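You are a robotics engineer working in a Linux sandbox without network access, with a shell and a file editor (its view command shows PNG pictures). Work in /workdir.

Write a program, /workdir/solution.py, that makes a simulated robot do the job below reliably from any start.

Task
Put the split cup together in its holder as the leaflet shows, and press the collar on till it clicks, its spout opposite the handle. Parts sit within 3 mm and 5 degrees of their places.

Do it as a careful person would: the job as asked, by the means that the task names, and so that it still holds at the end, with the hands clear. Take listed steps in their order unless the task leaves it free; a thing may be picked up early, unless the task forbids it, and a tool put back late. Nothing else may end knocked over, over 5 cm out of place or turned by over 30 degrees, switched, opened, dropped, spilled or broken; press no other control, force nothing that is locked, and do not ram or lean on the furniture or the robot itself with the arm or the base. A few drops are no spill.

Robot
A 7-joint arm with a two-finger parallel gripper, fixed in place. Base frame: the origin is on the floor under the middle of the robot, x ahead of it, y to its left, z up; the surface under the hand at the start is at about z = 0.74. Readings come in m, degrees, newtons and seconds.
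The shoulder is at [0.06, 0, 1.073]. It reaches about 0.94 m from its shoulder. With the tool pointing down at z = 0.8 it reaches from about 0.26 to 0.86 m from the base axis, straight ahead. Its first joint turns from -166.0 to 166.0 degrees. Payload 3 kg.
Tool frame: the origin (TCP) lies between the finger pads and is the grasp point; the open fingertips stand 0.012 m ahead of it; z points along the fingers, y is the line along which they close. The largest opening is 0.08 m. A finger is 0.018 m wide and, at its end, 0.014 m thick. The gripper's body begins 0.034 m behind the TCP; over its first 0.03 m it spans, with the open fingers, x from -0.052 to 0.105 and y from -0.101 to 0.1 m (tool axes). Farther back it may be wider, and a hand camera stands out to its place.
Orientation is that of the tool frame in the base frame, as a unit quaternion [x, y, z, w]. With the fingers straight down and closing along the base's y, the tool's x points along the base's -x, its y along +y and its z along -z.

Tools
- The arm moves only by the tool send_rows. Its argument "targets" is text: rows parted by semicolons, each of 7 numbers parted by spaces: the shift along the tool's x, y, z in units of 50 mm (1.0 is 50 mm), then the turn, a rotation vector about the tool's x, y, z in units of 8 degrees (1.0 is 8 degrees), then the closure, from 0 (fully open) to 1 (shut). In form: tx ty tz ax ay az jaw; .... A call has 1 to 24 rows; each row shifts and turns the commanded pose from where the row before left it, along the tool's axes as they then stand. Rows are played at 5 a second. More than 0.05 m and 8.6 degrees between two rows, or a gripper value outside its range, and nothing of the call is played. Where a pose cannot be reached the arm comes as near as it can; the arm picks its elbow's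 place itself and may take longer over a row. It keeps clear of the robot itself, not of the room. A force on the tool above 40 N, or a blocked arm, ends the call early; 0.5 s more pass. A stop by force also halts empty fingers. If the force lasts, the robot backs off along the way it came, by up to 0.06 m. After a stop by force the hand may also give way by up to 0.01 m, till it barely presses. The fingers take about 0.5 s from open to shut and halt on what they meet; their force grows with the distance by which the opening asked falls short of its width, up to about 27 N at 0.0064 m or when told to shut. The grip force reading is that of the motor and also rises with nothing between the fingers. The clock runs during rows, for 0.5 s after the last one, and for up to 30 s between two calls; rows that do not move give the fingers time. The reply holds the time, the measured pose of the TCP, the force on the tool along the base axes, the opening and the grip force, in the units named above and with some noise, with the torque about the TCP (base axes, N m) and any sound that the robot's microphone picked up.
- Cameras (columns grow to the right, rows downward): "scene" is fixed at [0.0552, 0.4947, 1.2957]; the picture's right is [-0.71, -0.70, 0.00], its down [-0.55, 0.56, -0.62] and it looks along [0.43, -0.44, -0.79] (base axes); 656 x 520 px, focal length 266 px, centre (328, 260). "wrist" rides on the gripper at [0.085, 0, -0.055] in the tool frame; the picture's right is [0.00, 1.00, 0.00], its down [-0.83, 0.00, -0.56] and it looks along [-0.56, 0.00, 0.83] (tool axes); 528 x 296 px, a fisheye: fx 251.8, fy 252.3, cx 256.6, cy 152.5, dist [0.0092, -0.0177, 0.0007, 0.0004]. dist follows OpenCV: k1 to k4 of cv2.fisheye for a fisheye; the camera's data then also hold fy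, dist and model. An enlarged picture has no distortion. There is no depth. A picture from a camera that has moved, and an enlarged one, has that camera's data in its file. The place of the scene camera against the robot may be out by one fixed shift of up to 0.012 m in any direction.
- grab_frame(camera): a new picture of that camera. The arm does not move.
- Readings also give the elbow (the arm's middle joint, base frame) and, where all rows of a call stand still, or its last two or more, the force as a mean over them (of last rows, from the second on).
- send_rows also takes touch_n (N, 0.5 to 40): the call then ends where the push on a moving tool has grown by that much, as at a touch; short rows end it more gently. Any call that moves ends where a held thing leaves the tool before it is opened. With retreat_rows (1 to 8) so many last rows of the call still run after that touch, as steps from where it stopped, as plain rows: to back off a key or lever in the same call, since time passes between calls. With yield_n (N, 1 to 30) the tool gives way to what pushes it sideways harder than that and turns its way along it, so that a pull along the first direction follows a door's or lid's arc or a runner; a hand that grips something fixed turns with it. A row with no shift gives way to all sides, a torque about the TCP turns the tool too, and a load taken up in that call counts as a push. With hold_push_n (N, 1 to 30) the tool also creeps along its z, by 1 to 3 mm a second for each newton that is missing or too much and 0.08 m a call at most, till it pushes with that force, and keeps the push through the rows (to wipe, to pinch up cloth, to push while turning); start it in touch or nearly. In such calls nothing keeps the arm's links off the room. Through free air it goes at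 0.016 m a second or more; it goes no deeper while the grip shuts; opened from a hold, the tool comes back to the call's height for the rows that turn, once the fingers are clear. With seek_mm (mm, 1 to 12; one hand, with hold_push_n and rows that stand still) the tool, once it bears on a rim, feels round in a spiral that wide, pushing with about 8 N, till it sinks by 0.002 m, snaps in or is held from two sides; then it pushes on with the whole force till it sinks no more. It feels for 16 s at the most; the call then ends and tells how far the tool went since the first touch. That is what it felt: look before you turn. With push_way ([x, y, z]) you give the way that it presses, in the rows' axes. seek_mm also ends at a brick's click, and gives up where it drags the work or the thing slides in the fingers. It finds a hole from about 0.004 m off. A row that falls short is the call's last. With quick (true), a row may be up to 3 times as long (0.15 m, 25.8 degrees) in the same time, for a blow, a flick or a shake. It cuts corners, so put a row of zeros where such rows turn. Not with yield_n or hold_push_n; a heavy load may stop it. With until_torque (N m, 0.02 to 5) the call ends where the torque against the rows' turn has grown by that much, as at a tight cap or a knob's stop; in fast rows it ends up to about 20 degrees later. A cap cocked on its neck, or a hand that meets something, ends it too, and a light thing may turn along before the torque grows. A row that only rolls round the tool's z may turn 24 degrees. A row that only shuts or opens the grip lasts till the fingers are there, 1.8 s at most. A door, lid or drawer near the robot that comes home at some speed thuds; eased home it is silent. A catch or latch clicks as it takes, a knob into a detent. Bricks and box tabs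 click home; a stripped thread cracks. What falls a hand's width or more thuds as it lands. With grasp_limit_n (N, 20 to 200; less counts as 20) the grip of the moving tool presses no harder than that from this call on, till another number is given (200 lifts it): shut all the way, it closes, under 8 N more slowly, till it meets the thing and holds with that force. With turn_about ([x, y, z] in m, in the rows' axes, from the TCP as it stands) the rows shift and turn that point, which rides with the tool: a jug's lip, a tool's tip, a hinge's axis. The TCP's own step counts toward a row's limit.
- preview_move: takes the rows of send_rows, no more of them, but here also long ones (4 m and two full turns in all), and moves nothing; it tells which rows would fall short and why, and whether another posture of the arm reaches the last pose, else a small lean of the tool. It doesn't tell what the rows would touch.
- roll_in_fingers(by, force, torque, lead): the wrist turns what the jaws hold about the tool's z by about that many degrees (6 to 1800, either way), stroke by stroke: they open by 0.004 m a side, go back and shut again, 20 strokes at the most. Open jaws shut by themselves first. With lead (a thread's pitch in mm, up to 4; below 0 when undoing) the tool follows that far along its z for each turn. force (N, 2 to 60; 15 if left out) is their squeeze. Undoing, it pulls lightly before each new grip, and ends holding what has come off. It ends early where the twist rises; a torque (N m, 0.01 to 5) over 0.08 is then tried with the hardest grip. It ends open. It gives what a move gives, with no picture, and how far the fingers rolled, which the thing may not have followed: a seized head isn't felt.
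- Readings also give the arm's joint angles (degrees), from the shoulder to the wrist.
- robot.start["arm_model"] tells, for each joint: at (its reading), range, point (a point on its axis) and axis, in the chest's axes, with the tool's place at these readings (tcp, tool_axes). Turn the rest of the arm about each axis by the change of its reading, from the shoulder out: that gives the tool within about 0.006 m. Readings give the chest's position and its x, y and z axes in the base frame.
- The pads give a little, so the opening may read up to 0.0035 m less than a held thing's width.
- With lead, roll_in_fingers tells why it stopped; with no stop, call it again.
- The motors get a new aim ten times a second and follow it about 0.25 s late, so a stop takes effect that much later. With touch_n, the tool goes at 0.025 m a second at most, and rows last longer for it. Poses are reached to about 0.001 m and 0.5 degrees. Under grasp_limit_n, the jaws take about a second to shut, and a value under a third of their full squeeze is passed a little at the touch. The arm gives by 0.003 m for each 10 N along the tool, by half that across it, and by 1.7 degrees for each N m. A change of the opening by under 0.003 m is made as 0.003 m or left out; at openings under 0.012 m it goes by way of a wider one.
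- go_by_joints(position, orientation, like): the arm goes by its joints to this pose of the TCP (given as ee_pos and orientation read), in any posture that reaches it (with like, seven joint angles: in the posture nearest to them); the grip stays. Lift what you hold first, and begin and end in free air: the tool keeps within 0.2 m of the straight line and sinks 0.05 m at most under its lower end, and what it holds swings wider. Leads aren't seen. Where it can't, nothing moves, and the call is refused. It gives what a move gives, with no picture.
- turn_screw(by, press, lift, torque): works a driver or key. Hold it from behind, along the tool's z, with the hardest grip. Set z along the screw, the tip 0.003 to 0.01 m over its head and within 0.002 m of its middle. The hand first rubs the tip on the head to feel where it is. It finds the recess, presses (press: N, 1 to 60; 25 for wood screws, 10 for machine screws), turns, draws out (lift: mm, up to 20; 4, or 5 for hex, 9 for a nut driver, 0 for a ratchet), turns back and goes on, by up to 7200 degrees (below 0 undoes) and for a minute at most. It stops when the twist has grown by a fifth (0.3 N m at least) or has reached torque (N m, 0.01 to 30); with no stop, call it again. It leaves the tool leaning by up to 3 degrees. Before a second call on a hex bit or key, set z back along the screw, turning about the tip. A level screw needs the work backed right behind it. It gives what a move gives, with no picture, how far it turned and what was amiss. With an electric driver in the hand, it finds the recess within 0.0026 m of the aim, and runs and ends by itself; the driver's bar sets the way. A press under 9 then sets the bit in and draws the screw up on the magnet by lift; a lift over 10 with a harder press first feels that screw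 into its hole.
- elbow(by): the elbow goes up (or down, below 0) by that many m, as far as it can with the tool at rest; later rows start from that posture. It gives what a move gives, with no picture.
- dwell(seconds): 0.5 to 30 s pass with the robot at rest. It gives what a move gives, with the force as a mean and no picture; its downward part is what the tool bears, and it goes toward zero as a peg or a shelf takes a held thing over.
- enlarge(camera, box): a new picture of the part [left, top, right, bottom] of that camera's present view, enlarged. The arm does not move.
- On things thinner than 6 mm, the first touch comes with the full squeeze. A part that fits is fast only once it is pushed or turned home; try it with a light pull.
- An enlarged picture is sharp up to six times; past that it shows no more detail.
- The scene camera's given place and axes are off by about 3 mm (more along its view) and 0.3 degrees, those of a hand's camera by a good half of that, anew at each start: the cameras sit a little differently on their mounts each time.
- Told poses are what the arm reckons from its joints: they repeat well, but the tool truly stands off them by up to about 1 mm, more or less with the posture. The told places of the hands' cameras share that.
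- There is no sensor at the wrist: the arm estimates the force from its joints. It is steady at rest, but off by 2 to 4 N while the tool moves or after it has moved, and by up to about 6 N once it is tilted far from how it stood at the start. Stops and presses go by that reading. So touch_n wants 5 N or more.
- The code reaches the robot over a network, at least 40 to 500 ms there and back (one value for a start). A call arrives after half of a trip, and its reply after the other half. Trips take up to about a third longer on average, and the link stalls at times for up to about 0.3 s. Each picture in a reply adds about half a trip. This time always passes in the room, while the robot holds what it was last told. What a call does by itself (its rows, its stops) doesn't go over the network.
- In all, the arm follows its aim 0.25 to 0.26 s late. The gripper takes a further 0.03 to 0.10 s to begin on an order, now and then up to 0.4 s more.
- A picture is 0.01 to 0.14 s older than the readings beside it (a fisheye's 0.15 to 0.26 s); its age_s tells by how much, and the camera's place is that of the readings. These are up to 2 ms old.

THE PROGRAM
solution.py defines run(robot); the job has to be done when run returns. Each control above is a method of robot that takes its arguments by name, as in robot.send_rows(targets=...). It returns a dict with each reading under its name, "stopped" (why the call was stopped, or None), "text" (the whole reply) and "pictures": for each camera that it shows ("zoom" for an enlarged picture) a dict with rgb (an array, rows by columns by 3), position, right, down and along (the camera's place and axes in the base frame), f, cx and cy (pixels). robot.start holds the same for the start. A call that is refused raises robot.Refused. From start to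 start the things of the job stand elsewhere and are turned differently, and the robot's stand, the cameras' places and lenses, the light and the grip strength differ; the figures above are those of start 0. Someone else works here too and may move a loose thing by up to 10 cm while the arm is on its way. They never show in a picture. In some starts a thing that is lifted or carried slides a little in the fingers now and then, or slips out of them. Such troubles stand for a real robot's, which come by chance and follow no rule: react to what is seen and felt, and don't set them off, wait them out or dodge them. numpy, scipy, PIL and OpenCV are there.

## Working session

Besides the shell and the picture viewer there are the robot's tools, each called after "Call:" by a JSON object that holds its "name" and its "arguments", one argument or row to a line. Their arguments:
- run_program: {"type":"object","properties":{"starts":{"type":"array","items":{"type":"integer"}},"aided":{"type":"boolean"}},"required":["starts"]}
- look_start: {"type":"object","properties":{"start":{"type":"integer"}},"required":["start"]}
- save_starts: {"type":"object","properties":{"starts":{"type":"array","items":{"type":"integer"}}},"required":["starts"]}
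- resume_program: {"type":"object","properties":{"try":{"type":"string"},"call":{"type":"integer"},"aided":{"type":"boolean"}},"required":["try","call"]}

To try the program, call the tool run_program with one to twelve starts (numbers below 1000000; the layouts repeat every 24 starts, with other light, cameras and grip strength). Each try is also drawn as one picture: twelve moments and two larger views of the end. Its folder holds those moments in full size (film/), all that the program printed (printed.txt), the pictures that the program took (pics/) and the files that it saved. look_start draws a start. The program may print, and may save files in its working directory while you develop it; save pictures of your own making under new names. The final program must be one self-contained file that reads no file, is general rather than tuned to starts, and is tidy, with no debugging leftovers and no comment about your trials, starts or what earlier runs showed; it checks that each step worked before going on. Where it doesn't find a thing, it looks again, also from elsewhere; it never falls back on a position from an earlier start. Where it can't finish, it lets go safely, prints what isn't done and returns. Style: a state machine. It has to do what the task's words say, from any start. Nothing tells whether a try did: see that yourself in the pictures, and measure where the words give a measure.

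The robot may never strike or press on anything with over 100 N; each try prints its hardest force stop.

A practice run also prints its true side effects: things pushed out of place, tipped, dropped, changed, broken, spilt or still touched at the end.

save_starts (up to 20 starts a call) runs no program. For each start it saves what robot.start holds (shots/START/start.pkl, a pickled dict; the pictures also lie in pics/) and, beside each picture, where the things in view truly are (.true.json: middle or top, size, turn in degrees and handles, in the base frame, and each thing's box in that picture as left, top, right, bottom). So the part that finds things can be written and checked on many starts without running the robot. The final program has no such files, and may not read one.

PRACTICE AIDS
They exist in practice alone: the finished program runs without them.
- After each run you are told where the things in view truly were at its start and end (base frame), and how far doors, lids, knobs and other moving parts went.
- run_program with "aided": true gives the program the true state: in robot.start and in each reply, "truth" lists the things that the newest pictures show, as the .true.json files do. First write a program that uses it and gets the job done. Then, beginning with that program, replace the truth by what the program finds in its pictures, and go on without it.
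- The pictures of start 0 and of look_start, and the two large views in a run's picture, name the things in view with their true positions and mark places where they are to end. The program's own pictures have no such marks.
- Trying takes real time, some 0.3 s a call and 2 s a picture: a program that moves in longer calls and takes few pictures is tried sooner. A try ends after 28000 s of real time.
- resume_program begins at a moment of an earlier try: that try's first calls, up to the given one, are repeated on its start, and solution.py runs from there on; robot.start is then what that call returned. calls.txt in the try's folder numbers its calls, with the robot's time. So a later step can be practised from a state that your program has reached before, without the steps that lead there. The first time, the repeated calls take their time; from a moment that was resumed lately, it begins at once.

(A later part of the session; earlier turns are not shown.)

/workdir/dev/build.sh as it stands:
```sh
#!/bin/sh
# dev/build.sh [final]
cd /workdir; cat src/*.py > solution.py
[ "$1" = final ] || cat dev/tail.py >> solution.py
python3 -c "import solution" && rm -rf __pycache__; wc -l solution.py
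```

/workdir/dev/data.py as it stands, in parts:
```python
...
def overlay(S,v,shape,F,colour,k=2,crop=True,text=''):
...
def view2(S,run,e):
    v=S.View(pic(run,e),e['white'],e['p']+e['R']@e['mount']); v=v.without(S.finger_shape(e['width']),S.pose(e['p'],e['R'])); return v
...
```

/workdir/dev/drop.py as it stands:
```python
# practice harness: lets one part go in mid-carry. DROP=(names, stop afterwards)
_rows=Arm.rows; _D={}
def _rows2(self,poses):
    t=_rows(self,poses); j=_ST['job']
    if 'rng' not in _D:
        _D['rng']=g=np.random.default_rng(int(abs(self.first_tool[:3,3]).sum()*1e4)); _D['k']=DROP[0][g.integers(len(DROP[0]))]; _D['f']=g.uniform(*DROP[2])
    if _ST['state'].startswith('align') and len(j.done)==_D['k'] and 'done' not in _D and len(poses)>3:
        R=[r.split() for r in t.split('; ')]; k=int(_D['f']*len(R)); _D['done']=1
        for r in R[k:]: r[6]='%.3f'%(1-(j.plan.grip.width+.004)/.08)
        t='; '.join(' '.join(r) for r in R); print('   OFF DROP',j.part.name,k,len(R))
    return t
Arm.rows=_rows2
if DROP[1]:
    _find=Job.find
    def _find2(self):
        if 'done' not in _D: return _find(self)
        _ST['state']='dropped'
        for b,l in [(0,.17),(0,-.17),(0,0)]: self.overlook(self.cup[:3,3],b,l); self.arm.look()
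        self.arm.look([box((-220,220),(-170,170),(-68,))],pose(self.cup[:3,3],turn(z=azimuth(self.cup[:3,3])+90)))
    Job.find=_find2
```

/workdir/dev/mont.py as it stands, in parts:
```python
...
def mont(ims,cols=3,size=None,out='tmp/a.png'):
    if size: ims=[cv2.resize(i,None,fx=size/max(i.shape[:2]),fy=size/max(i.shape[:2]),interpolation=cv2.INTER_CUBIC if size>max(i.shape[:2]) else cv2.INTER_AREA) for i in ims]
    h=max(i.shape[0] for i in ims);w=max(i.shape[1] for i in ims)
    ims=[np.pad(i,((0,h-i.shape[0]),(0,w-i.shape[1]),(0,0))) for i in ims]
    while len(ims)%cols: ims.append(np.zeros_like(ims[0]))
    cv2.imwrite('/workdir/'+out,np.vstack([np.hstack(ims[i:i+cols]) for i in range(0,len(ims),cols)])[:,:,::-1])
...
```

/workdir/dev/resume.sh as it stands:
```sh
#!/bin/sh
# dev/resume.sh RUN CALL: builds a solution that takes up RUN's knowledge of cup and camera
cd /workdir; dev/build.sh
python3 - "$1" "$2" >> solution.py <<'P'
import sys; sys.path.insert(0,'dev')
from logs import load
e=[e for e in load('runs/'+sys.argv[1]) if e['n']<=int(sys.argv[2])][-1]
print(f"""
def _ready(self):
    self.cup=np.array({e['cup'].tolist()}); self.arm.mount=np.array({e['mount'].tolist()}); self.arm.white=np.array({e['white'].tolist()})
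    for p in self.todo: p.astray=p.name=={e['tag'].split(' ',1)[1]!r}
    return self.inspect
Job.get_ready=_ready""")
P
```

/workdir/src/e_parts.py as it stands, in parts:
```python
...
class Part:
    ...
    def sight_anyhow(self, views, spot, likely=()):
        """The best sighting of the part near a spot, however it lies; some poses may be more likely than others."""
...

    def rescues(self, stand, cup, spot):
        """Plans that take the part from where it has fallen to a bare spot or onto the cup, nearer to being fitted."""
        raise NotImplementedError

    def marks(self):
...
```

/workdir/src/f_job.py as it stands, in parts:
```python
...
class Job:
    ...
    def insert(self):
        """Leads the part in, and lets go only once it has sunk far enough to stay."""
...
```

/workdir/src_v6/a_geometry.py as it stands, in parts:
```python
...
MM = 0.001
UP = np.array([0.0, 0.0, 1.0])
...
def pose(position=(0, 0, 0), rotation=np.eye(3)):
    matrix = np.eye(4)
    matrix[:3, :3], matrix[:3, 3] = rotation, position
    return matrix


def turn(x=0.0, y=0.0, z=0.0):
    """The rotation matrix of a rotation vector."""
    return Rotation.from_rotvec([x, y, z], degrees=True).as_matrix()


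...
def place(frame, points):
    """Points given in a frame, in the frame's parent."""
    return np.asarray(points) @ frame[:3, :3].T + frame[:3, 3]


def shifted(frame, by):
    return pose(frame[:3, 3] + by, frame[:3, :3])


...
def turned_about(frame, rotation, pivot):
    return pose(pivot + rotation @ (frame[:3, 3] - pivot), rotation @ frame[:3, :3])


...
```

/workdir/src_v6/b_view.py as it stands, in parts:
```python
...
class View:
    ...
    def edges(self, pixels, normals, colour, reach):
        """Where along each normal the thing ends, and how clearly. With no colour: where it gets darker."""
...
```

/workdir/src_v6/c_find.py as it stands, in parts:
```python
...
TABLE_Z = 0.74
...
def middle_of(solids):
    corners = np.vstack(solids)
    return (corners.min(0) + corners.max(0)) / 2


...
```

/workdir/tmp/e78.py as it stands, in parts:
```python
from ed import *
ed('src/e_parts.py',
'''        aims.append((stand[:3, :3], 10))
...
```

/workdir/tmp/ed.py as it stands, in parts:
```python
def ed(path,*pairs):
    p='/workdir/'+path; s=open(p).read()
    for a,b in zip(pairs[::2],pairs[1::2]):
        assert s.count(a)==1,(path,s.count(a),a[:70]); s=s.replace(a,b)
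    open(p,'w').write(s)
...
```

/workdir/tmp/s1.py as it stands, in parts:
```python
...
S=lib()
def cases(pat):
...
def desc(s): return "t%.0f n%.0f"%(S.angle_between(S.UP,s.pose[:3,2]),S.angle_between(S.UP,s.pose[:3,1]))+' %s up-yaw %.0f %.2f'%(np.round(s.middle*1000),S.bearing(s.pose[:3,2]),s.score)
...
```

```bash
cd /workdir && cat > tmp/s19.py <<'P'
import sys; sys.path.insert(0,'tmp')
from s1 import *
ims=[]
for i,(run,es,sp,part) in enumerate(cases('074_start10')):
    if i not in (1,3,5): continue
    V=[view2(S,run,e) for e in es]; s=part.sight_anyhow(V,sp); print(desc(s),np.round(s.pose[2,:3],3),np.round(S.place(s.pose,np.vstack(part.shape))[:,2]*1000,1))
    ims+=[overlay(S,v,part.shape,s.pose,part.colour,1,False,'%d'%e['n']) for v,e in zip(V,es)]
mont(ims,3,520)
P
python3 tmp/s19.py; grep -h -A3 "^search.*divider" runs/0[4-6]*/out.txt | grep "sight t\(8[5-9]\|9[0-5]\) n\(17\|180\|[0-9] \).*, 7\(39\|4[0-4]\)" | awk '{print $2}' | sort | uniq -c
```

```text
t91 n179 [174. 594. 740.] up-yaw 11 0.90 [ 0.02 -1.   -0.02] [741.7 740.6 738.7 737.6 742.8 741.8 739.8 738.8 741.8 738.8 742.8 739.8]
t92 n178 [282. 579. 740.] up-yaw 12 0.90 [ 0.01 -1.   -0.03] [741.8 740.2 738.8 737.2 742.7 741.  739.7 738.  742.  739.  742.8 739.8]
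t92 n2 [323. 580. 740.] up-yaw 11 0.92 [-0.01  1.   -0.04] [740.3 738.2 743.3 741.2 739.3 737.2 742.3 740.2 740.3 743.3 739.4 742.4]
      4 t86
      9 t87
      1 t88
     14 t89
     31 t90
     20 t91
     10 t92
     13 t93
      3 t94
```

View /workdir/tmp/a.png

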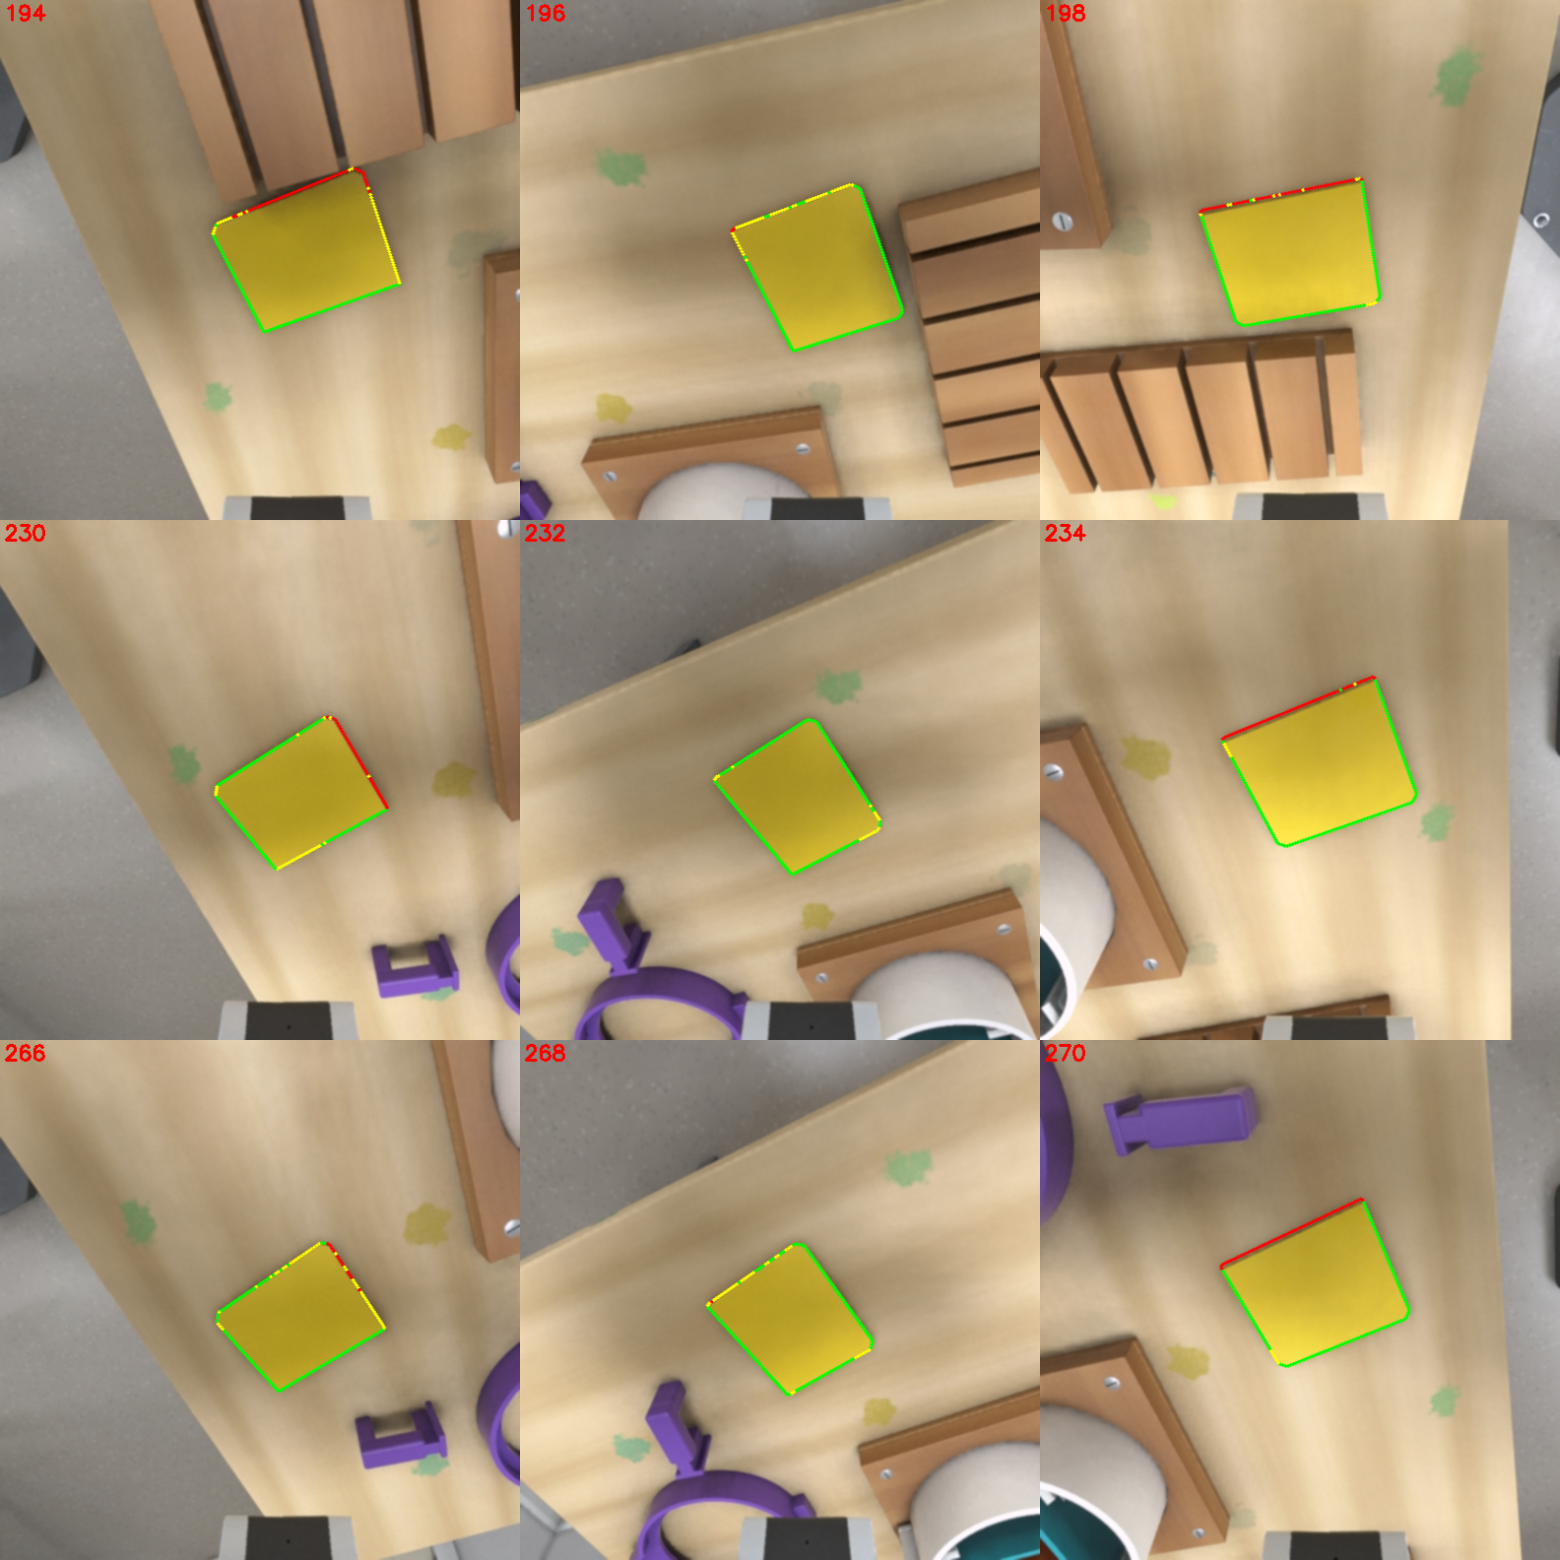

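```bash
cd /workdir/tmp && python3 - <<'P'
from ed import ed
ed('src/e_parts.py','''    def rescues(self, stand, cup, spot):
        """Taken by its edges it goes flat onto the cup, jutting out; taken by its faces it is tipped onto the table."""
        for face in (spun(stand, yaw) for yaw in self.alike):
''','''    def levelled(self, stand):
        """A pose that is nearly flat, made quite so: fingers that lean at all would miss one of the thin edges."""
        middle, normal = place(stand, middle_of(self.shape)), stand[:3, 1] * np.sign(stand[2, 1])
        if abs(stand[2, 1]) < np.cos(np.radians(6)):
            return stand
        flat = turned_about(stand, turn(*np.degrees(np.cross(normal, UP))), middle)
        return shifted(flat, max(TABLE_Z + 1.5 * MM - middle[2], 0) * UP)

    def rescues(self, stand, cup, spot):
        """Taken by its edges it goes flat onto the cup, jutting out; taken by its faces it is tipped onto the table."""
        for face in (spun(self.levelled(stand), yaw) for yaw in self.alike):
''')
P
cd .. && grep grab runs/074_start10/calls.txt | sed -n 7,12p; dev/resume.sh 074_start10 190
```

```text
102 180.8 s grab_frame
128 228.8 s grab_frame
143 256.6 s grab_frame
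159 294.5 s grab_frame
176 328.8 s grab_frame
191 364.3 s grab_frame
1721 solution.py
```

Call:
{"name": "resume_program", "arguments": {
  "try": "074_start10",
  "call": 191
}}

```text
start 10: the program ran to its end; ended at 587 s after 125 calls; force stops 0; side effects: none; picture: runs/075_start10/film.png
truly, at the start (base frame, m): short divider middle [0.092, 0.677, 0.775], turned 3.0 degrees; medium divider middle [0.096, 0.581, 0.775], turned 3.0 degrees; long divider middle [0.09, 0.708, 0.775], turned 3.0 degrees; medium divider middle [0.093, 0.645, 0.775], turned 3.0 degrees; short divider middle [0.095, 0.613, 0.775], turned 3.0 degrees; slide-in handle middle [0.405, 0.606, 0.756], turned -99.0 degrees; spout collar middle [0.437, 0.707, 0.752], turned 180.0 degrees; slotted block middle [0.093, 0.645, 0.751], turned 3.0 degrees; pouring strainer middle [-0.145, 0.577, 0.757], turned 0.0 degrees; split cup body middle [0.259, 0.737, 0.777], turned 0.0 degrees
truly, at the end (base frame, m): short divider middle [0.257, 0.703, 0.779], turned -178.0 degrees; medium divider middle [0.255, 0.755, 0.779], turned -178.0 degrees; long divider middle [0.255, 0.738, 0.779], turned -178.0 degrees; medium divider middle [0.256, 0.721, 0.779], turned -178.0 degrees; short divider middle [0.255, 0.771, 0.779], turned -179.0 degrees; slide-in handle middle [0.332, 0.74, 0.782], turned 2.0 degrees; spout collar middle [0.251, 0.737, 0.812], turned 2.0 degrees; split cup body middle [0.259, 0.738, 0.777], turned 2.0 degrees; split cup leaflet middle [0.226, 0.955, 0.873], turned 12.0 degrees; slotted block middle [0.09, 0.644, 0.751], turned 4.0 degrees
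Done: the dividers and the handle are in their seats, and the collar has clicked. END t587 calls 125
```

```bash
cd /workdir && cut -c1-150 runs/075_start10/out.txt | sed -E 's/ Q \[.*//' | grep -v "cup \|^find\|^grasp\|^pinch" | head -30; cat dev/sum.py dev/resc.sh; dev/build.sh && (echo "DROP=([0,1,2,3,4],False,(0.1,0.95))"; cat dev/drop.py) >> solution.py
```

```text
inspect long divider #0 t0
search short divider #2 t369
   sight t92 n178 [282.0, 579.0, 740.0] -78.0 0.9
size_up short divider #10 t386
   plan [0.0, 10.0, 29.0] w 0.058 tilt 0.0 goal [268.0, 726.0, 810.0]
salvage short divider #11 t386
   touch [-0.4, 0.3, -4.3] [0.3, 1.4, 3.2]
set_down short divider #17 t406
scoop short divider #24 t418
stand_up short divider #29 t430
   touch [-0.8, -0.1, -1.9] [1.5, 0.4, 2.8]
   hold [0.2, -0.0, -0.4, -0.0, -0.3, -0.0] w 0.0026 sup 0.84 ov 29.6
lift short divider #36 t441
   hold [0.2, -0.0, -0.1, -0.0, -0.3, 0.0] w 0.0026 sup 0.87 ov 29.9
align short divider #39 t444
   hold [0.2, -0.0, -1.0, -0.0, -0.3, 0.0] w 0.0026 sup 0.85 ov 29.0
insert short divider #42 t450
   mouth [0.0, 0.4, 2.5]  [-0.1, 0.2, -0.1]
   mouth [0.4, 0.3, -26.1]  [-0.1, 0.2, -0.1]
inspect short divider #48 t461
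   sight t0 n90 [405.0, 606.0, 756.0] -99.0 0.82
approach handle #53 t468
   sight t0 n90 [405.0, 605.0, 756.0] -99.0 0.91
   grip [1.0, 0.0, 20.0] 180.0 lean 0.0
   hold [1.3, 0.0, 0.9, 0.0, -0.2, -0.0] w 0.0133 sup 0.81 ov 24.9
lift handle #59 t480
   hold [1.3, 0.0, 0.9, 0.0, -0.2, -0.0] w 0.0133 sup 0.39 ov 24.9
align handle #62 t484
   hold [1.3, -0.3, 0.7, 0.2, -0.1, 0.4] w 0.0133 sup 0.93 ov 24.7
insert handle #65 t488
import sys,glob,re,collections
# python3 dev/sum.py 017 : anomalies of each run of a batch
for run in sorted(glob.glob('/workdir/runs/%s_*'%sys.argv[1]),key=lambda r:int(r.split('start')[-1])):
    try: L=open(run+'/out.txt').read().splitlines()
    except OSError: print(run,'no out'); continue
    seq=collections.OrderedDict(); notes=[]; state=''; part=''; lows=[]
    for l in L:
        m=re.match(r'(\w+) (.*)#(\d+) t',l)
        if m:
            state,part,n=m.group(1),m.group(2).strip(),m.group(3)
            seq.setdefault(part,[]).append(state); continue
        s=l.strip(); tag='%s/%s#%s '%(part[:3],state,n)
        if (s.startswith(('STOP','OFF','REFUSED')) and state!='drag') or (s.startswith('HEARD') and 'snap' not in s) or (s.startswith('touch') and state not in('press','put_back','push_home','drag','set_down','stand_up')): notes.append(tag+s[:70])
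        if s.startswith('hold'):
            v=eval(s[5:s.index(']')+1]); sup=float(s.split('sup')[1].split()[0])
            if v[2]<-2.5 and not (notes and 'slid' in notes[-1] and abs(float(notes[-1].split()[-1])-v[2])<1.5 and part[:3]==notes[-1][:3]): notes.append(tag+'slid %.1f'%v[2])
            if sup<.55: notes.append(tag+'sup %.2f'%sup)
        if s.startswith('mouth') and 'touch' in s:
            v=eval(s[6:s.index(']')+1])
            if -v[2]<{'h':30,'c':4}.get(part[0],12): notes.append(tag+'jam %s'%v)
    ab=dict(find='f',approach='a',grasp='g',lift='l',align='A',insert='I',inspect='.',put_back='B',push_home='H',press='P',recover='R',give_up='X',survey='s',get_ready='',gauge='G',finish='',pinch='',back_off='b',size_up='Z',drag='D',set_down='S',scoop='C',search='?',salvage='V',stand_up='U')
    norm={'lon':'sG.faglAI.','med':'faglAI.'*2,'sho':'faglAI.'*2,'han':'faglAI.','col':'faglAI.P.','':''}
    odd=['%s:%s'%(p[:3],q) for p,q in((p,''.join(ab.get(x,'?') for x in q)) for p,q in seq.items()) if q!=norm[p[:3]]]
    print(run.split('start')[-1],'OK' if any(l.startswith('Done') for l in L) else 'FAIL '+L[-2][:80],L[-1][4:9],*odd,*['| '+n for n in notes[:int(sys.argv[2]) if len(sys.argv)>2 else 8]])
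#!/bin/sh
# dev/resc.sh RUN [lines]: the rescue part of a run, short
sed -n '/OFF DROP/,$p' /workdir/runs/$1/out.txt | grep -v "mouth\|^lift\|^pinch\|^grasp\|^insert\|cup \[\|^align\|hold \|^inspect\|   grip \|OFF \[" | awk '/^[a-z]/{printf "\n%s",$0;next}{sub(/^ +/," ");printf "%s",$0}' | sed 's/ divider//; s/\.0\b//g' | grep -v "^find [a-z]* #[0-9]* t[0-9]*$" | head -${2:-40}; echo
1721 solution.py
```

Call:
{"name": "run_program", "arguments": {
  "starts": [24,26,27,30,31,33,34,35,38,41,42,45]
}}

```text
start 24: the program ran to its end; ended at 367 s after 236 calls; force stops 0; side effects: none; picture: runs/076_start24/film.png
truly, at the start (base frame, m): short divider middle [0.355, 0.499, 0.775], turned -53.0 degrees; medium divider middle [0.279, 0.44, 0.775], turned -53.0 degrees; long divider middle [0.381, 0.518, 0.775], turned -53.0 degrees; medium divider middle [0.33, 0.479, 0.775], turned -53.0 degrees; short divider middle [0.304, 0.46, 0.775], turned -53.0 degrees; slide-in handle middle [0.503, 0.245, 0.756], turned -30.0 degrees; spout collar middle [0.593, 0.287, 0.752], turned -47.0 degrees; split cup body middle [0.457, 0.373, 0.777], turned -45.0 degrees
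truly, at the end (base frame, m): short divider middle [0.43, 0.353, 0.779], turned -45.0 degrees; medium divider middle [0.466, 0.389, 0.779], turned -45.0 degrees; long divider middle [0.454, 0.377, 0.779], turned -45.0 degrees; medium divider middle [0.442, 0.365, 0.779], turned -45.0 degrees; short divider middle [0.479, 0.4, 0.779], turned -45.0 degrees; slide-in handle middle [0.509, 0.322, 0.782], turned -45.0 degrees; spout collar middle [0.452, 0.379, 0.812], turned -45.0 degrees; split cup body middle [0.457, 0.373, 0.777], turned -45.0 degrees; slotted block middle [0.33, 0.48, 0.751], turned -48.0 degrees; split cup leaflet middle [0.648, 0.547, 0.873], turned -39.0 degrees
Done: the dividers and the handle are in their seats, and the collar has clicked. END t367 calls 236

start 26: the program ran to its end; ended at 841 s after 453 calls; force stops 0; side effects: none; picture: runs/076_start26/film.png
truly, at the start (base frame, m): short divider middle [0.521, 0.583, 0.775], turned -17.0 degrees; medium divider middle [0.492, 0.491, 0.775], turned -17.0 degrees; long divider middle [0.53, 0.613, 0.775], turned -17.0 degrees; medium divider middle [0.511, 0.552, 0.775], turned -17.0 degrees; short divider middle [0.501, 0.522, 0.775], turned -17.0 degrees; slide-in handle middle [0.617, 0.281, 0.756], turned 173.0 degrees; spout collar middle [0.788, 0.326, 0.752], turned -160.0 degrees
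truly, at the end (base frame, m): short divider middle [0.761, 0.541, 0.741], turned 120.0 degrees; medium divider middle [0.68, 0.456, 0.779], turned 128.0 degrees; long divider middle [0.666, 0.446, 0.779], turned 128.0 degrees; medium divider middle [0.653, 0.435, 0.779], turned 128.0 degrees; short divider middle [0.639, 0.425, 0.779], turned 128.0 degrees; slide-in handle middle [0.617, 0.281, 0.756], turned 173.0 degrees; spout collar middle [0.788, 0.326, 0.752], turned -160.0 degrees; split cup body middle [0.668, 0.443, 0.777], turned -52.0 degrees; slotted block middle [0.511, 0.553, 0.751], turned -17.0 degrees; split cup leaflet middle [0.851, 0.645, 0.873], turned -62.0 degrees
Not done: short divider, handle, collar END t841 calls 453

start 27: the program ran to its end; ended at 426 s after 256 calls; force stops 0; side effects: none; picture: runs/076_start27/film.png
truly, at the start (base frame, m): short divider middle [0.44, 0.585, 0.775], turned -22.0 degrees; medium divider middle [0.403, 0.497, 0.775], turned -22.0 degrees; long divider middle [0.452, 0.615, 0.775], turned -22.0 degrees; medium divider middle [0.428, 0.556, 0.775], turned -22.0 degrees; short divider middle [0.416, 0.526, 0.775], turned -22.0 degrees; slide-in handle middle [0.516, 0.192, 0.756], turned -122.0 degrees; spout collar middle [0.707, 0.307, 0.752], turned -117.0 degrees; slotted block middle [0.428, 0.556, 0.751], turned -22.0 degrees; split cup body middle [0.563, 0.408, 0.777], turned -45.0 degrees; pouring strainer middle [0.164, 0.581, 0.757], turned -45.0 degrees; drip tray middle [0.288, 0.705, 0.747], turned -45.0 degrees
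truly, at the end (base frame, m): short divider middle [0.584, 0.436, 0.779], turned 135.0 degrees; medium divider middle [0.573, 0.423, 0.779], turned 135.0 degrees; long divider middle [0.561, 0.412, 0.779], turned 135.0 degrees; medium divider middle [0.549, 0.4, 0.779], turned 135.0 degrees; short divider middle [0.536, 0.387, 0.779], turned 135.0 degrees; slide-in handle middle [0.615, 0.358, 0.782], turned -45.0 degrees; spout collar middle [0.557, 0.415, 0.812], turned -45.0 degrees; split cup body middle [0.563, 0.409, 0.777], turned -45.0 degrees; split cup leaflet middle [0.713, 0.598, 0.873], turned -41.0 degrees; slotted block middle [0.428, 0.556, 0.751], turned -22.0 degrees
Done: the dividers and the handle are in their seats, and the collar has clicked. END t426 calls 256

start 30: the program ran to its end; ended at 463 s after 275 calls; force stops 0; side effects: none; picture: runs/076_start30/film.png
truly, at the start (base frame, m): short divider middle [0.499, 0.544, 0.775], turned -38.0 degrees; medium divider middle [0.439, 0.469, 0.775], turned -38.0 degrees; long divider middle [0.519, 0.569, 0.775], turned -38.0 degrees; medium divider middle [0.479, 0.519, 0.775], turned -38.0 degrees; short divider middle [0.459, 0.494, 0.775], turned -38.0 degrees; slide-in handle middle [0.738, 0.199, 0.756], turned -117.0 degrees; spout collar middle [0.801, 0.319, 0.752], turned -158.0 degrees; pouring strainer middle [0.27, 0.617, 0.757], turned -45.0 degrees
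truly, at the end (base frame, m): short divider middle [0.642, 0.423, 0.779], turned -44.0 degrees; medium divider middle [0.679, 0.459, 0.779], turned 136.0 degrees; long divider middle [0.667, 0.447, 0.779], turned 136.0 degrees; medium divider middle [0.655, 0.434, 0.779], turned 136.0 degrees; short divider middle [0.69, 0.471, 0.779], turned 136.0 degrees; slide-in handle middle [0.722, 0.394, 0.782], turned -44.0 degrees; spout collar middle [0.664, 0.45, 0.812], turned -44.0 degrees; split cup body middle [0.669, 0.444, 0.777], turned -44.0 degrees; slotted block middle [0.479, 0.519, 0.751], turned -38.0 degrees; split cup leaflet middle [0.867, 0.635, 0.873], turned -45.0 degrees
Done: the dividers and the handle are in their seats, and the collar has clicked. END t463 calls 275

start 31: the program ran to its end; ended at 399 s after 252 calls; force stops 0; side effects: none; picture: runs/076_start31/film.png
truly, at the start (base frame, m): short divider middle [0.466, 0.462, 0.775], turned -80.0 degrees; medium divider middle [0.372, 0.445, 0.775], turned -80.0 degrees; long divider middle [0.498, 0.468, 0.775], turned -80.0 degrees; medium divider middle [0.435, 0.457, 0.775], turned -80.0 degrees; short divider middle [0.403, 0.451, 0.775], turned -80.0 degrees; slide-in handle middle [0.419, 0.151, 0.756], turned -106.0 degrees; spout collar middle [0.586, 0.122, 0.752], turned 61.0 degrees; split cup body middle [0.528, 0.302, 0.777], turned -45.0 degrees
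truly, at the end (base frame, m): short divider middle [0.55, 0.329, 0.779], turned -45.0 degrees; medium divider middle [0.537, 0.319, 0.779], turned -45.0 degrees; long divider middle [0.525, 0.306, 0.779], turned -45.0 degrees; medium divider middle [0.513, 0.294, 0.779], turned -45.0 degrees; short divider middle [0.501, 0.281, 0.779], turned -45.0 degrees; slide-in handle middle [0.58, 0.252, 0.782], turned -45.0 degrees; spout collar middle [0.522, 0.309, 0.812], turned -44.0 degrees; split cup body middle [0.528, 0.303, 0.777], turned -45.0 degrees; slotted block middle [0.437, 0.457, 0.751], turned -80.0 degrees; split cup leaflet middle [0.713, 0.512, 0.873], turned -54.0 degrees
Done: the dividers and the handle are in their seats, and the collar has clicked. END t399 calls 252

start 33: the program ran to its end; ended at 1034 s after 609 calls; force stops 0; side effects: none; picture: runs/076_start33/film.png
truly, at the start (base frame, m): short divider middle [0.549, 0.558, 0.775], turned -80.0 degrees; medium divider middle [0.454, 0.542, 0.775], turned -80.0 degrees; long divider middle [0.58, 0.564, 0.775], turned -80.0 degrees; medium divider middle [0.517, 0.553, 0.775], turned -80.0 degrees; short divider middle [0.486, 0.547, 0.775], turned -80.0 degrees; slide-in handle middle [0.495, 0.366, 0.756], turned 91.0 degrees; spout collar middle [0.663, 0.202, 0.752], turned -26.0 degrees; pouring strainer middle [0.235, 0.581, 0.757], turned -45.0 degrees; slotted block middle [0.517, 0.553, 0.751], turned -80.0 degrees; drip tray middle [0.359, 0.705, 0.747], turned -45.0 degrees
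truly, at the end (base frame, m): short divider middle [0.639, 0.433, 0.779], turned -42.0 degrees; medium divider middle [0.642, 0.424, 0.779], turned -41.0 degrees; long divider middle [0.631, 0.411, 0.779], turned -41.0 degrees; medium divider middle [0.621, 0.398, 0.779], turned -41.0 degrees; short divider middle [0.652, 0.437, 0.779], turned 139.0 degrees; slide-in handle middle [0.495, 0.366, 0.756], turned 91.0 degrees; spout collar middle [0.663, 0.202, 0.752], turned -26.0 degrees; split cup body middle [0.634, 0.408, 0.777], turned -41.0 degrees; slotted block middle [0.517, 0.553, 0.751], turned -80.0 degrees
Not done: short divider, handle, collar END t1033 calls 609

start 34: the program ran to its end; ended at 389 s after 249 calls; force stops 0; side effects: none; picture: runs/076_start34/film.png
truly, at the start (base frame, m): short divider middle [0.091, 0.677, 0.775], turned 3.0 degrees; medium divider middle [0.096, 0.581, 0.775], turned 3.0 degrees; long divider middle [0.09, 0.709, 0.775], turned 3.0 degrees; medium divider middle [0.093, 0.645, 0.775], turned 3.0 degrees; short divider middle [0.094, 0.613, 0.775], turned 3.0 degrees; slide-in handle middle [0.404, 0.606, 0.756], turned -99.0 degrees; spout collar middle [0.436, 0.707, 0.752], turned 180.0 degrees; pouring strainer middle [-0.145, 0.577, 0.757], turned 0.0 degrees; small white canvas middle [-0.365, 0.647, 0.748], turned 0.0 degrees
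truly, at the end (base frame, m): short divider middle [0.255, 0.703, 0.779], turned 180.0 degrees; medium divider middle [0.255, 0.754, 0.779], turned -180.0 degrees; long divider middle [0.255, 0.737, 0.779], turned 180.0 degrees; medium divider middle [0.256, 0.721, 0.779], turned 180.0 degrees; short divider middle [0.256, 0.771, 0.779], turned 0.0 degrees; slide-in handle middle [0.332, 0.738, 0.782], turned 0.0 degrees; spout collar middle [0.251, 0.737, 0.812], turned 0.0 degrees; split cup body middle [0.259, 0.737, 0.777], turned 0.0 degrees; split cup leaflet middle [0.225, 0.955, 0.873], turned 12.0 degrees; slotted block middle [0.091, 0.644, 0.751], turned 4.0 degrees
Done: the dividers and the handle are in their seats, and the collar has clicked. END t389 calls 249

start 35: the program ran to its end; ended at 385 s after 238 calls; force stops 0; side effects: none; picture: runs/076_start35/film.png
truly, at the start (base frame, m): short divider middle [0.345, 0.526, 0.775], turned -10.0 degrees; medium divider middle [0.329, 0.431, 0.775], turned -10.0 degrees; long divider middle [0.351, 0.557, 0.775], turned -10.0 degrees; medium divider middle [0.34, 0.494, 0.775], turned -10.0 degrees; short divider middle [0.335, 0.463, 0.775], turned -10.0 degrees; slide-in handle middle [0.571, 0.271, 0.756], turned -83.0 degrees; spout collar middle [0.688, 0.353, 0.752], turned 135.0 degrees; pouring strainer middle [0.129, 0.617, 0.757], turned -45.0 degrees; slotted block middle [0.34, 0.494, 0.751], turned -10.0 degrees; drip tray middle [0.253, 0.74, 0.747], turned -45.0 degrees; small white canvas middle [0.023, 0.822, 0.748], turned -45.0 degrees
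truly, at the end (base frame, m): short divider middle [0.501, 0.423, 0.779], turned 135.0 degrees; medium divider middle [0.537, 0.459, 0.779], turned 135.0 degrees; long divider middle [0.525, 0.447, 0.779], turned 135.0 degrees; medium divider middle [0.514, 0.435, 0.779], turned 135.0 degrees; short divider middle [0.549, 0.471, 0.779], turned -45.0 degrees; slide-in handle middle [0.579, 0.393, 0.782], turned -45.0 degrees; spout collar middle [0.522, 0.45, 0.812], turned -45.0 degrees; split cup body middle [0.528, 0.444, 0.777], turned -45.0 degrees; slotted block middle [0.34, 0.493, 0.751], turned -10.0 degrees; split cup leaflet middle [0.75, 0.63, 0.873], turned -55.0 degrees
Done: the dividers and the handle are in their seats, and the collar has clicked. END t385 calls 238

start 38: the program ran to its end; ended at 600 s after 325 calls; force stops 1, the hardest at 40 N; side effects: none; picture: runs/076_start38/film.png
truly, at the start (base frame, m): short divider middle [0.413, 0.507, 0.775], turned -35.0 degrees; medium divider middle [0.359, 0.428, 0.775], turned -35.0 degrees; long divider middle [0.432, 0.533, 0.775], turned -35.0 degrees; medium divider middle [0.395, 0.481, 0.775], turned -35.0 degrees; short divider middle [0.377, 0.454, 0.775], turned -35.0 degrees; slide-in handle middle [0.341, 0.303, 0.756], turned -21.0 degrees; spout collar middle [0.614, 0.205, 0.752], turned 178.0 degrees; split cup body middle [0.528, 0.373, 0.777], turned -45.0 degrees; slotted block middle [0.395, 0.481, 0.751], turned -35.0 degrees; pouring strainer middle [0.129, 0.546, 0.757], turned -45.0 degrees
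truly, at the end (base frame, m): short divider middle [0.502, 0.351, 0.779], turned 136.0 degrees; medium divider middle [0.538, 0.387, 0.779], turned 136.0 degrees; long divider middle [0.526, 0.375, 0.779], turned 136.0 degrees; medium divider middle [0.514, 0.363, 0.779], turned 136.0 degrees; short divider middle [0.549, 0.4, 0.779], turned 136.0 degrees; slide-in handle middle [0.456, 0.208, 0.756], turned 88.0 degrees; spout collar middle [0.614, 0.205, 0.752], turned 178.0 degrees; split cup body middle [0.528, 0.373, 0.777], turned -44.0 degrees; slotted block middle [0.365, 0.43, 0.751], turned -35.0 degrees; split cup leaflet middle [0.703, 0.573, 0.873], turned -50.0 degrees
Not done: handle, collar END t600 calls 325

start 41: the program ran to its end; ended at 321 s after 191 calls; force stops 0; side effects: none; picture: runs/076_start41/film.png
truly, at the start (base frame, m): short divider middle [0.375, 0.523, 0.775], turned -46.0 degrees; medium divider middle [0.306, 0.456, 0.775], turned -46.0 degrees; long divider middle [0.398, 0.545, 0.775], turned -46.0 degrees; medium divider middle [0.352, 0.501, 0.775], turned -46.0 degrees; short divider middle [0.329, 0.478, 0.775], turned -46.0 degrees; slide-in handle middle [0.539, 0.519, 0.756], turned 96.0 degrees; spout collar middle [0.606, 0.3, 0.752], turned -104.0 degrees; split cup body middle [0.492, 0.409, 0.777], turned -45.0 degrees; slotted block middle [0.352, 0.501, 0.751], turned -46.0 degrees
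truly, at the end (base frame, m): short divider middle [0.514, 0.436, 0.779], turned -45.0 degrees; medium divider middle [0.502, 0.424, 0.779], turned -45.0 degrees; long divider middle [0.49, 0.412, 0.779], turned -45.0 degrees; medium divider middle [0.478, 0.4, 0.779], turned -44.0 degrees; short divider middle [0.466, 0.387, 0.779], turned -45.0 degrees; slide-in handle middle [0.545, 0.358, 0.782], turned -45.0 degrees; spout collar middle [0.487, 0.415, 0.812], turned -44.0 degrees; split cup body middle [0.493, 0.409, 0.777], turned -45.0 degrees; slotted block middle [0.352, 0.501, 0.751], turned -46.0 degrees; split cup leaflet middle [0.699, 0.62, 0.873], turned -37.0 degrees
Done: the dividers and the handle are in their seats, and the collar has clicked. END t321 calls 191

start 42: the program ran to its end; ended at 432 s after 257 calls; force stops 1, the hardest at 40 N; side effects: none; picture: runs/076_start42/film.png
truly, at the start (base frame, m): short divider middle [0.429, 0.51, 0.775], turned -15.0 degrees; medium divider middle [0.404, 0.417, 0.775], turned -15.0 degrees; long divider middle [0.437, 0.541, 0.775], turned -15.0 degrees; medium divider middle [0.42, 0.479, 0.775], turned -15.0 degrees; short divider middle [0.412, 0.448, 0.775], turned -15.0 degrees; slide-in handle middle [0.501, 0.218, 0.756], turned 145.0 degrees; spout collar middle [0.728, 0.251, 0.752], turned -94.0 degrees
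truly, at the end (base frame, m): short divider middle [0.62, 0.4, 0.779], turned 135.0 degrees; medium divider middle [0.608, 0.388, 0.779], turned 135.0 degrees; long divider middle [0.596, 0.376, 0.779], turned 135.0 degrees; medium divider middle [0.584, 0.363, 0.779], turned 135.0 degrees; short divider middle [0.572, 0.352, 0.779], turned 136.0 degrees; slide-in handle middle [0.651, 0.322, 0.782], turned -45.0 degrees; spout collar middle [0.593, 0.379, 0.812], turned -44.0 degrees; split cup body middle [0.599, 0.373, 0.777], turned -45.0 degrees; slotted block middle [0.42, 0.478, 0.751], turned -15.0 degrees; split cup leaflet middle [0.807, 0.531, 0.873], turned -39.0 degrees
Done: the dividers and the handle are in their seats, and the collar has clicked. END t432 calls 257

start 45: the program ran to its end; ended at 397 s after 245 calls; force stops 0; side effects: none; picture: runs/076_start45/film.png
truly, at the start (base frame, m): short divider middle [0.403, 0.58, 0.775], turned -43.0 degrees; medium divider middle [0.337, 0.51, 0.775], turned -43.0 degrees; long divider middle [0.425, 0.603, 0.775], turned -43.0 degrees; medium divider middle [0.381, 0.556, 0.775], turned -43.0 degrees; short divider middle [0.359, 0.533, 0.775], turned -43.0 degrees; slide-in handle middle [0.375, 0.361, 0.756], turned -123.0 degrees; spout collar middle [0.66, 0.295, 0.752], turned -150.0 degrees; split cup body middle [0.492, 0.409, 0.777], turned -45.0 degrees
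truly, at the end (base frame, m): short divider middle [0.515, 0.434, 0.779], turned -47.0 degrees; medium divider middle [0.502, 0.423, 0.779], turned -47.0 degrees; long divider middle [0.49, 0.411, 0.779], turned -47.0 degrees; medium divider middle [0.478, 0.4, 0.779], turned -47.0 degrees; short divider middle [0.464, 0.389, 0.779], turned 133.0 degrees; slide-in handle middle [0.542, 0.356, 0.782], turned -47.0 degrees; spout collar middle [0.487, 0.415, 0.812], turned -44.0 degrees; split cup body middle [0.492, 0.409, 0.777], turned -47.0 degrees; slotted block middle [0.382, 0.557, 0.751], turned -44.0 degrees; split cup leaflet middle [0.675, 0.604, 0.873], turned -53.0 degrees
Done: the dividers and the handle are in their seats, and the collar has clicked. END t396 calls 245
```

```bash
cd /workdir; cp -r src src_v7; python3 dev/sum.py 076 6 | cut -c1-600; dev/resc.sh 076_start38 60 | sed -E 's/ Q \[[^]]*\]//' | cut -c1-220
```

```text
24 OK t367  med:faglAI.faglAR.f?faglAI. | med/align#74 OFF DROP medium divider 0 7 | med/align#74 sup 0.16
26 FAIL Not done: short divider, handle, collar t841  sho:faglAR.f?ZfaglAI.f?ZDR.f?ZDR.f?ZDR.f?ZDR.f?ZD?ZDR.f?ZD?ZDR.f?ZDR.f?ZDR.f?ZDR.f?ZDR.f?ZDR.f?ZDR.f?ZDR.f?ZDR.fX | sho/align#97 OFF DROP short divider 17 23 | sho/align#97 sup 0.00
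27 OK t426  med:faglAI.faglAR.f?ZVS?ZVSCUlAI. | lon/lift#23 slid -12.4 | med/align#73 OFF DROP medium divider 21 24 | med/align#73 sup 0.39 | med/salvage#110 touch [-0.3, 0.3, -4.6] [-0.9, 0.3, 0.7]
30 OK t463  sho:faglAI.faglAR.f?ZVSR.f?ZD?ZVSCUlAI. | sho/align#124 OFF DROP short divider 3 24 | sho/align#124 sup 0.00 | sho/salvage#139 touch [-0.1, -0.5, -4.9] [0.3, -1.4, 1.6] | sho/set_down#145 STOP stopped in row 3: the held thing left the tool; the commanded pos | sho/salvage#173 touch [-0.1, -0.4, -4.3] [-0.1, -1.2, 2.0]
31 OK t399  lon:sG.faglAR.f?ZVS?ZVSCUlAI. col:faaglAI.P. | lon/align#26 OFF DROP long divider 4 7 | lon/align#26 sup 0.01 | lon/salvage#62 touch [0.1, -0.4, -4.6] [1.4, -1.0, 2.7] | sho/pinch#154 sup 0.54
33 FAIL Not done: short divider, handle, collar t1033 sho:faglAR.f?faglAIAIAI.H.H.?fafaafaaaf?ZVS?ZVSCUlAI.f?f?f?f?f?f?f?f?f?f?f?f?f?f?f?f?X | sho/align#95 OFF DROP short divider 6 8 | sho/align#95 sup 0.10 | sho/align#124 sup 0.47 | sho/insert#127 jam [-0.2, 1.4, -2.3] | sho/insert#138 jam [0.0, 1.0, -2.7] | sho/align#142 OFF [-0.4, -1.8, -10.4, 0.6, -0.6, 0.1] [6.3, 54.7, 43.7, 76.1, -38.2,
34 OK t389  sho:faglAR.f?ZVSCUlAI.faglAI. | sho/align#99 OFF DROP short divider 14 24 | sho/align#99 sup 0.00 | sho/salvage#114 touch [-0.1, -0.2, -4.5] [-0.1, -2.9, 0.2] | han/lift#192 sup 0.40
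35 OK t385  sho:faglAR.f?ZVSCUlAI.faglAI. | sho/align#95 OFF DROP short divider 2 22 | sho/align#95 sup 0.00 | sho/salvage#108 touch [-0.0, 0.2, -4.5] [0.0, -0.5, 1.3]
38 FAIL Not done: handle, collar t600  sho:faglAI.faglAR.f?ZVS?ZVR.f?ZVSCUlAI. han:faglR.f?ZVbf?ZD?ZVS?ZVS?RRRRRRRRRRRRRRRX | sho/align#123 OFF DROP short divider 16 24 | sho/align#123 sup 0.01 | sho/salvage#138 touch [-0.2, 0.1, -6.1] [-0.2, 2.1, 3.2] | sho/salvage#162 STOP stopped in row 12: the force on the tool passed its limit at 40 N | sho/salvage#177 touch [-0.6, -0.2, -4.4] [0.7, 0.4, 0.3] | han/lift#225 STOP stopped in row 4: the held thing left the tool; the commanded pos
41 OK t321  sho:faglAR.H.faglAIR. | sho/lift#98 slid -8.8 | sho/align#101 OFF DROP short divider 6 7 | sho/align#101 slid -35.9 | sho/align#101 sup 0.46 | sho/insert#125 STOP stopped in row 10: the held thing left the tool; the commanded po | han/align#141 slid -4.6
42 OK t432  med:faglAR.f?ZVSCUlAIAI.faglAI. | med/align#49 OFF DROP medium divider 19 23 | med/align#49 sup 0.13 | med/salvage#63 touch [0.2, 0.1, -4.5] [-3.3, -1.1, 3.8] | med/scoop#76 STOP stopped in row 3: the force on the tool passed its limit at 40 N  | med/stand_up#81 OFF [-0.9, -2.1, 3.7, 0.9, 0.3, 0.3] [2.7, 33.0, 31.5, 107.8, -23.9, 4 | med/insert#94 jam [0.1, 0.1, -4.4]
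45 OK t396  lon:sG.faaglAI. sho:faglAI.faglAR.f?ZVSCUlAI. col:faaglAI.P. | sho/align#122 OFF DROP short divider 2 8 | sho/align#122 sup 0.03 | sho/salvage#136 touch [0.7, 0.7, -2.5] [0.0, -2.4, 0.5] | han/lift#186 slid -13.4
 OFF DROP short 16 24
recover short #126 t198
find short #129 t200
search short #129 t200 sight t176 n94 [475, 406, 791] 77 0.67
size_up short #137 t216 plan [-22, 0, 1] w 0.003 tilt 4 goal [470, 196, 793]
salvage short #138 t216 touch [-0.2, 0.1, -6.1] [-0.2, 2.1, 3.2]
set_down short #144 t233 touch [-0.1, -0.1, -2.6] [-0.2, 0.4, 2.6]
search short #151 t247 sight t91 n3 [466, 205, 741] 26 0.9
size_up short #161 t266 plan [0, 10, 29] w 0.058 tilt 0 goal [526, 359, 810]
salvage short #162 t266 STOP stopped in row 12: the force on the tool passed its limit at 40 N (the readings are from after the stop); the commanded pose is now the measured one [0.4654, 0.2043, 0.7536] [0, 0.9, 1.2]
recover short #165 t282
search short #168 t288 sight t90 n177 [466, 205, 742] -154 0.84
size_up short #176 t304 plan [0, 10, 29] w 0.058 tilt 0 goal [526, 359, 810]
salvage short #177 t304 touch [-0.6, -0.2, -4.4] [0.7, 0.4, 0.3]
set_down short #183 t324 touch [-0.5, 0.1, -1.3] [-0.7, 1.5, 1.2]
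scoop short #190 t334
stand_up short #195 t347 touch [-0.4, 0.1, -0.9] [-1.3, 0.3, 2.8]
find handle #217 t377 sight t0 n90 [340, 304, 756] -22 0.79
approach handle #219 t381 sight t0 n90 [341, 303, 756] -21 0.95 STOP stopped in row 4: the held thing left the tool; the commanded pose is now the measured one [0.3429, 0.3029, 0.8628] [-0.7, 0.7, 0.4]
recover handle #227 t398
search handle #230 t401 sight t91 n2 [383, 386, 748] 9 0.87
size_up handle #238 t417 plan [-17, 9, 16] w 0.032 tilt 2 goal [448, 207, 748]
salvage handle #239 t417 touch [-0.2, 1, -21.2] [0, 0.9, 1.6]
back_off handle #243 t437
search handle #246 t440 sight t91 n2 [383, 386, 748] 9 0.88
size_up handle #255 t455 plan [0, 6, 16] w 0.0455 tilt 44 goal [450, 207, 763]
drag handle #256 t455 touch [-1.1, -0.1, -22.3] [-0.5, -0.8, 0.9]
search handle #261 t478 sight t89 n2 [369, 339, 748] 49 0.9
size_up handle #270 t493 plan [0, 9, 22] w 0.0455 tilt 2 goal [478, 214, 748]
salvage handle #271 t493 touch [-0.4, -0.1, -1.2] [-0.5, 1.9, 0.9]
set_down handle #277 t513 touch [-0.6, 0.1, -1.5] [-0.9, 0.7, 1.5]
search handle #284 t528 sight t90 n1 [465, 207, 748] -59 0.94
size_up handle #293 t545 plan [0, 8, 25] w 0.0455 tilt 23 goal [461, 207, 742]
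salvage handle #294 t545 touch [-0.2, 0.1, -3.9] [0.1, -0.4, 2.4]
set_down handle #300 t568
search handle #308 t586
recover handle #309 t586
recover handle #310 t587
recover handle #311 t588
recover handle #312 t589
recover handle #313 t590
recover handle #314 t591
recover handle #315 t591
recover handle #316 t592
recover handle #317 t593
recover handle #318 t594
recover handle #319 t595
recover handle #320 t596
recover handle #321 t596
recover handle #322 t597
recover handle #323 t598
give_up handle #324 t599Not done: handle, collarEND t600 calls 325
```

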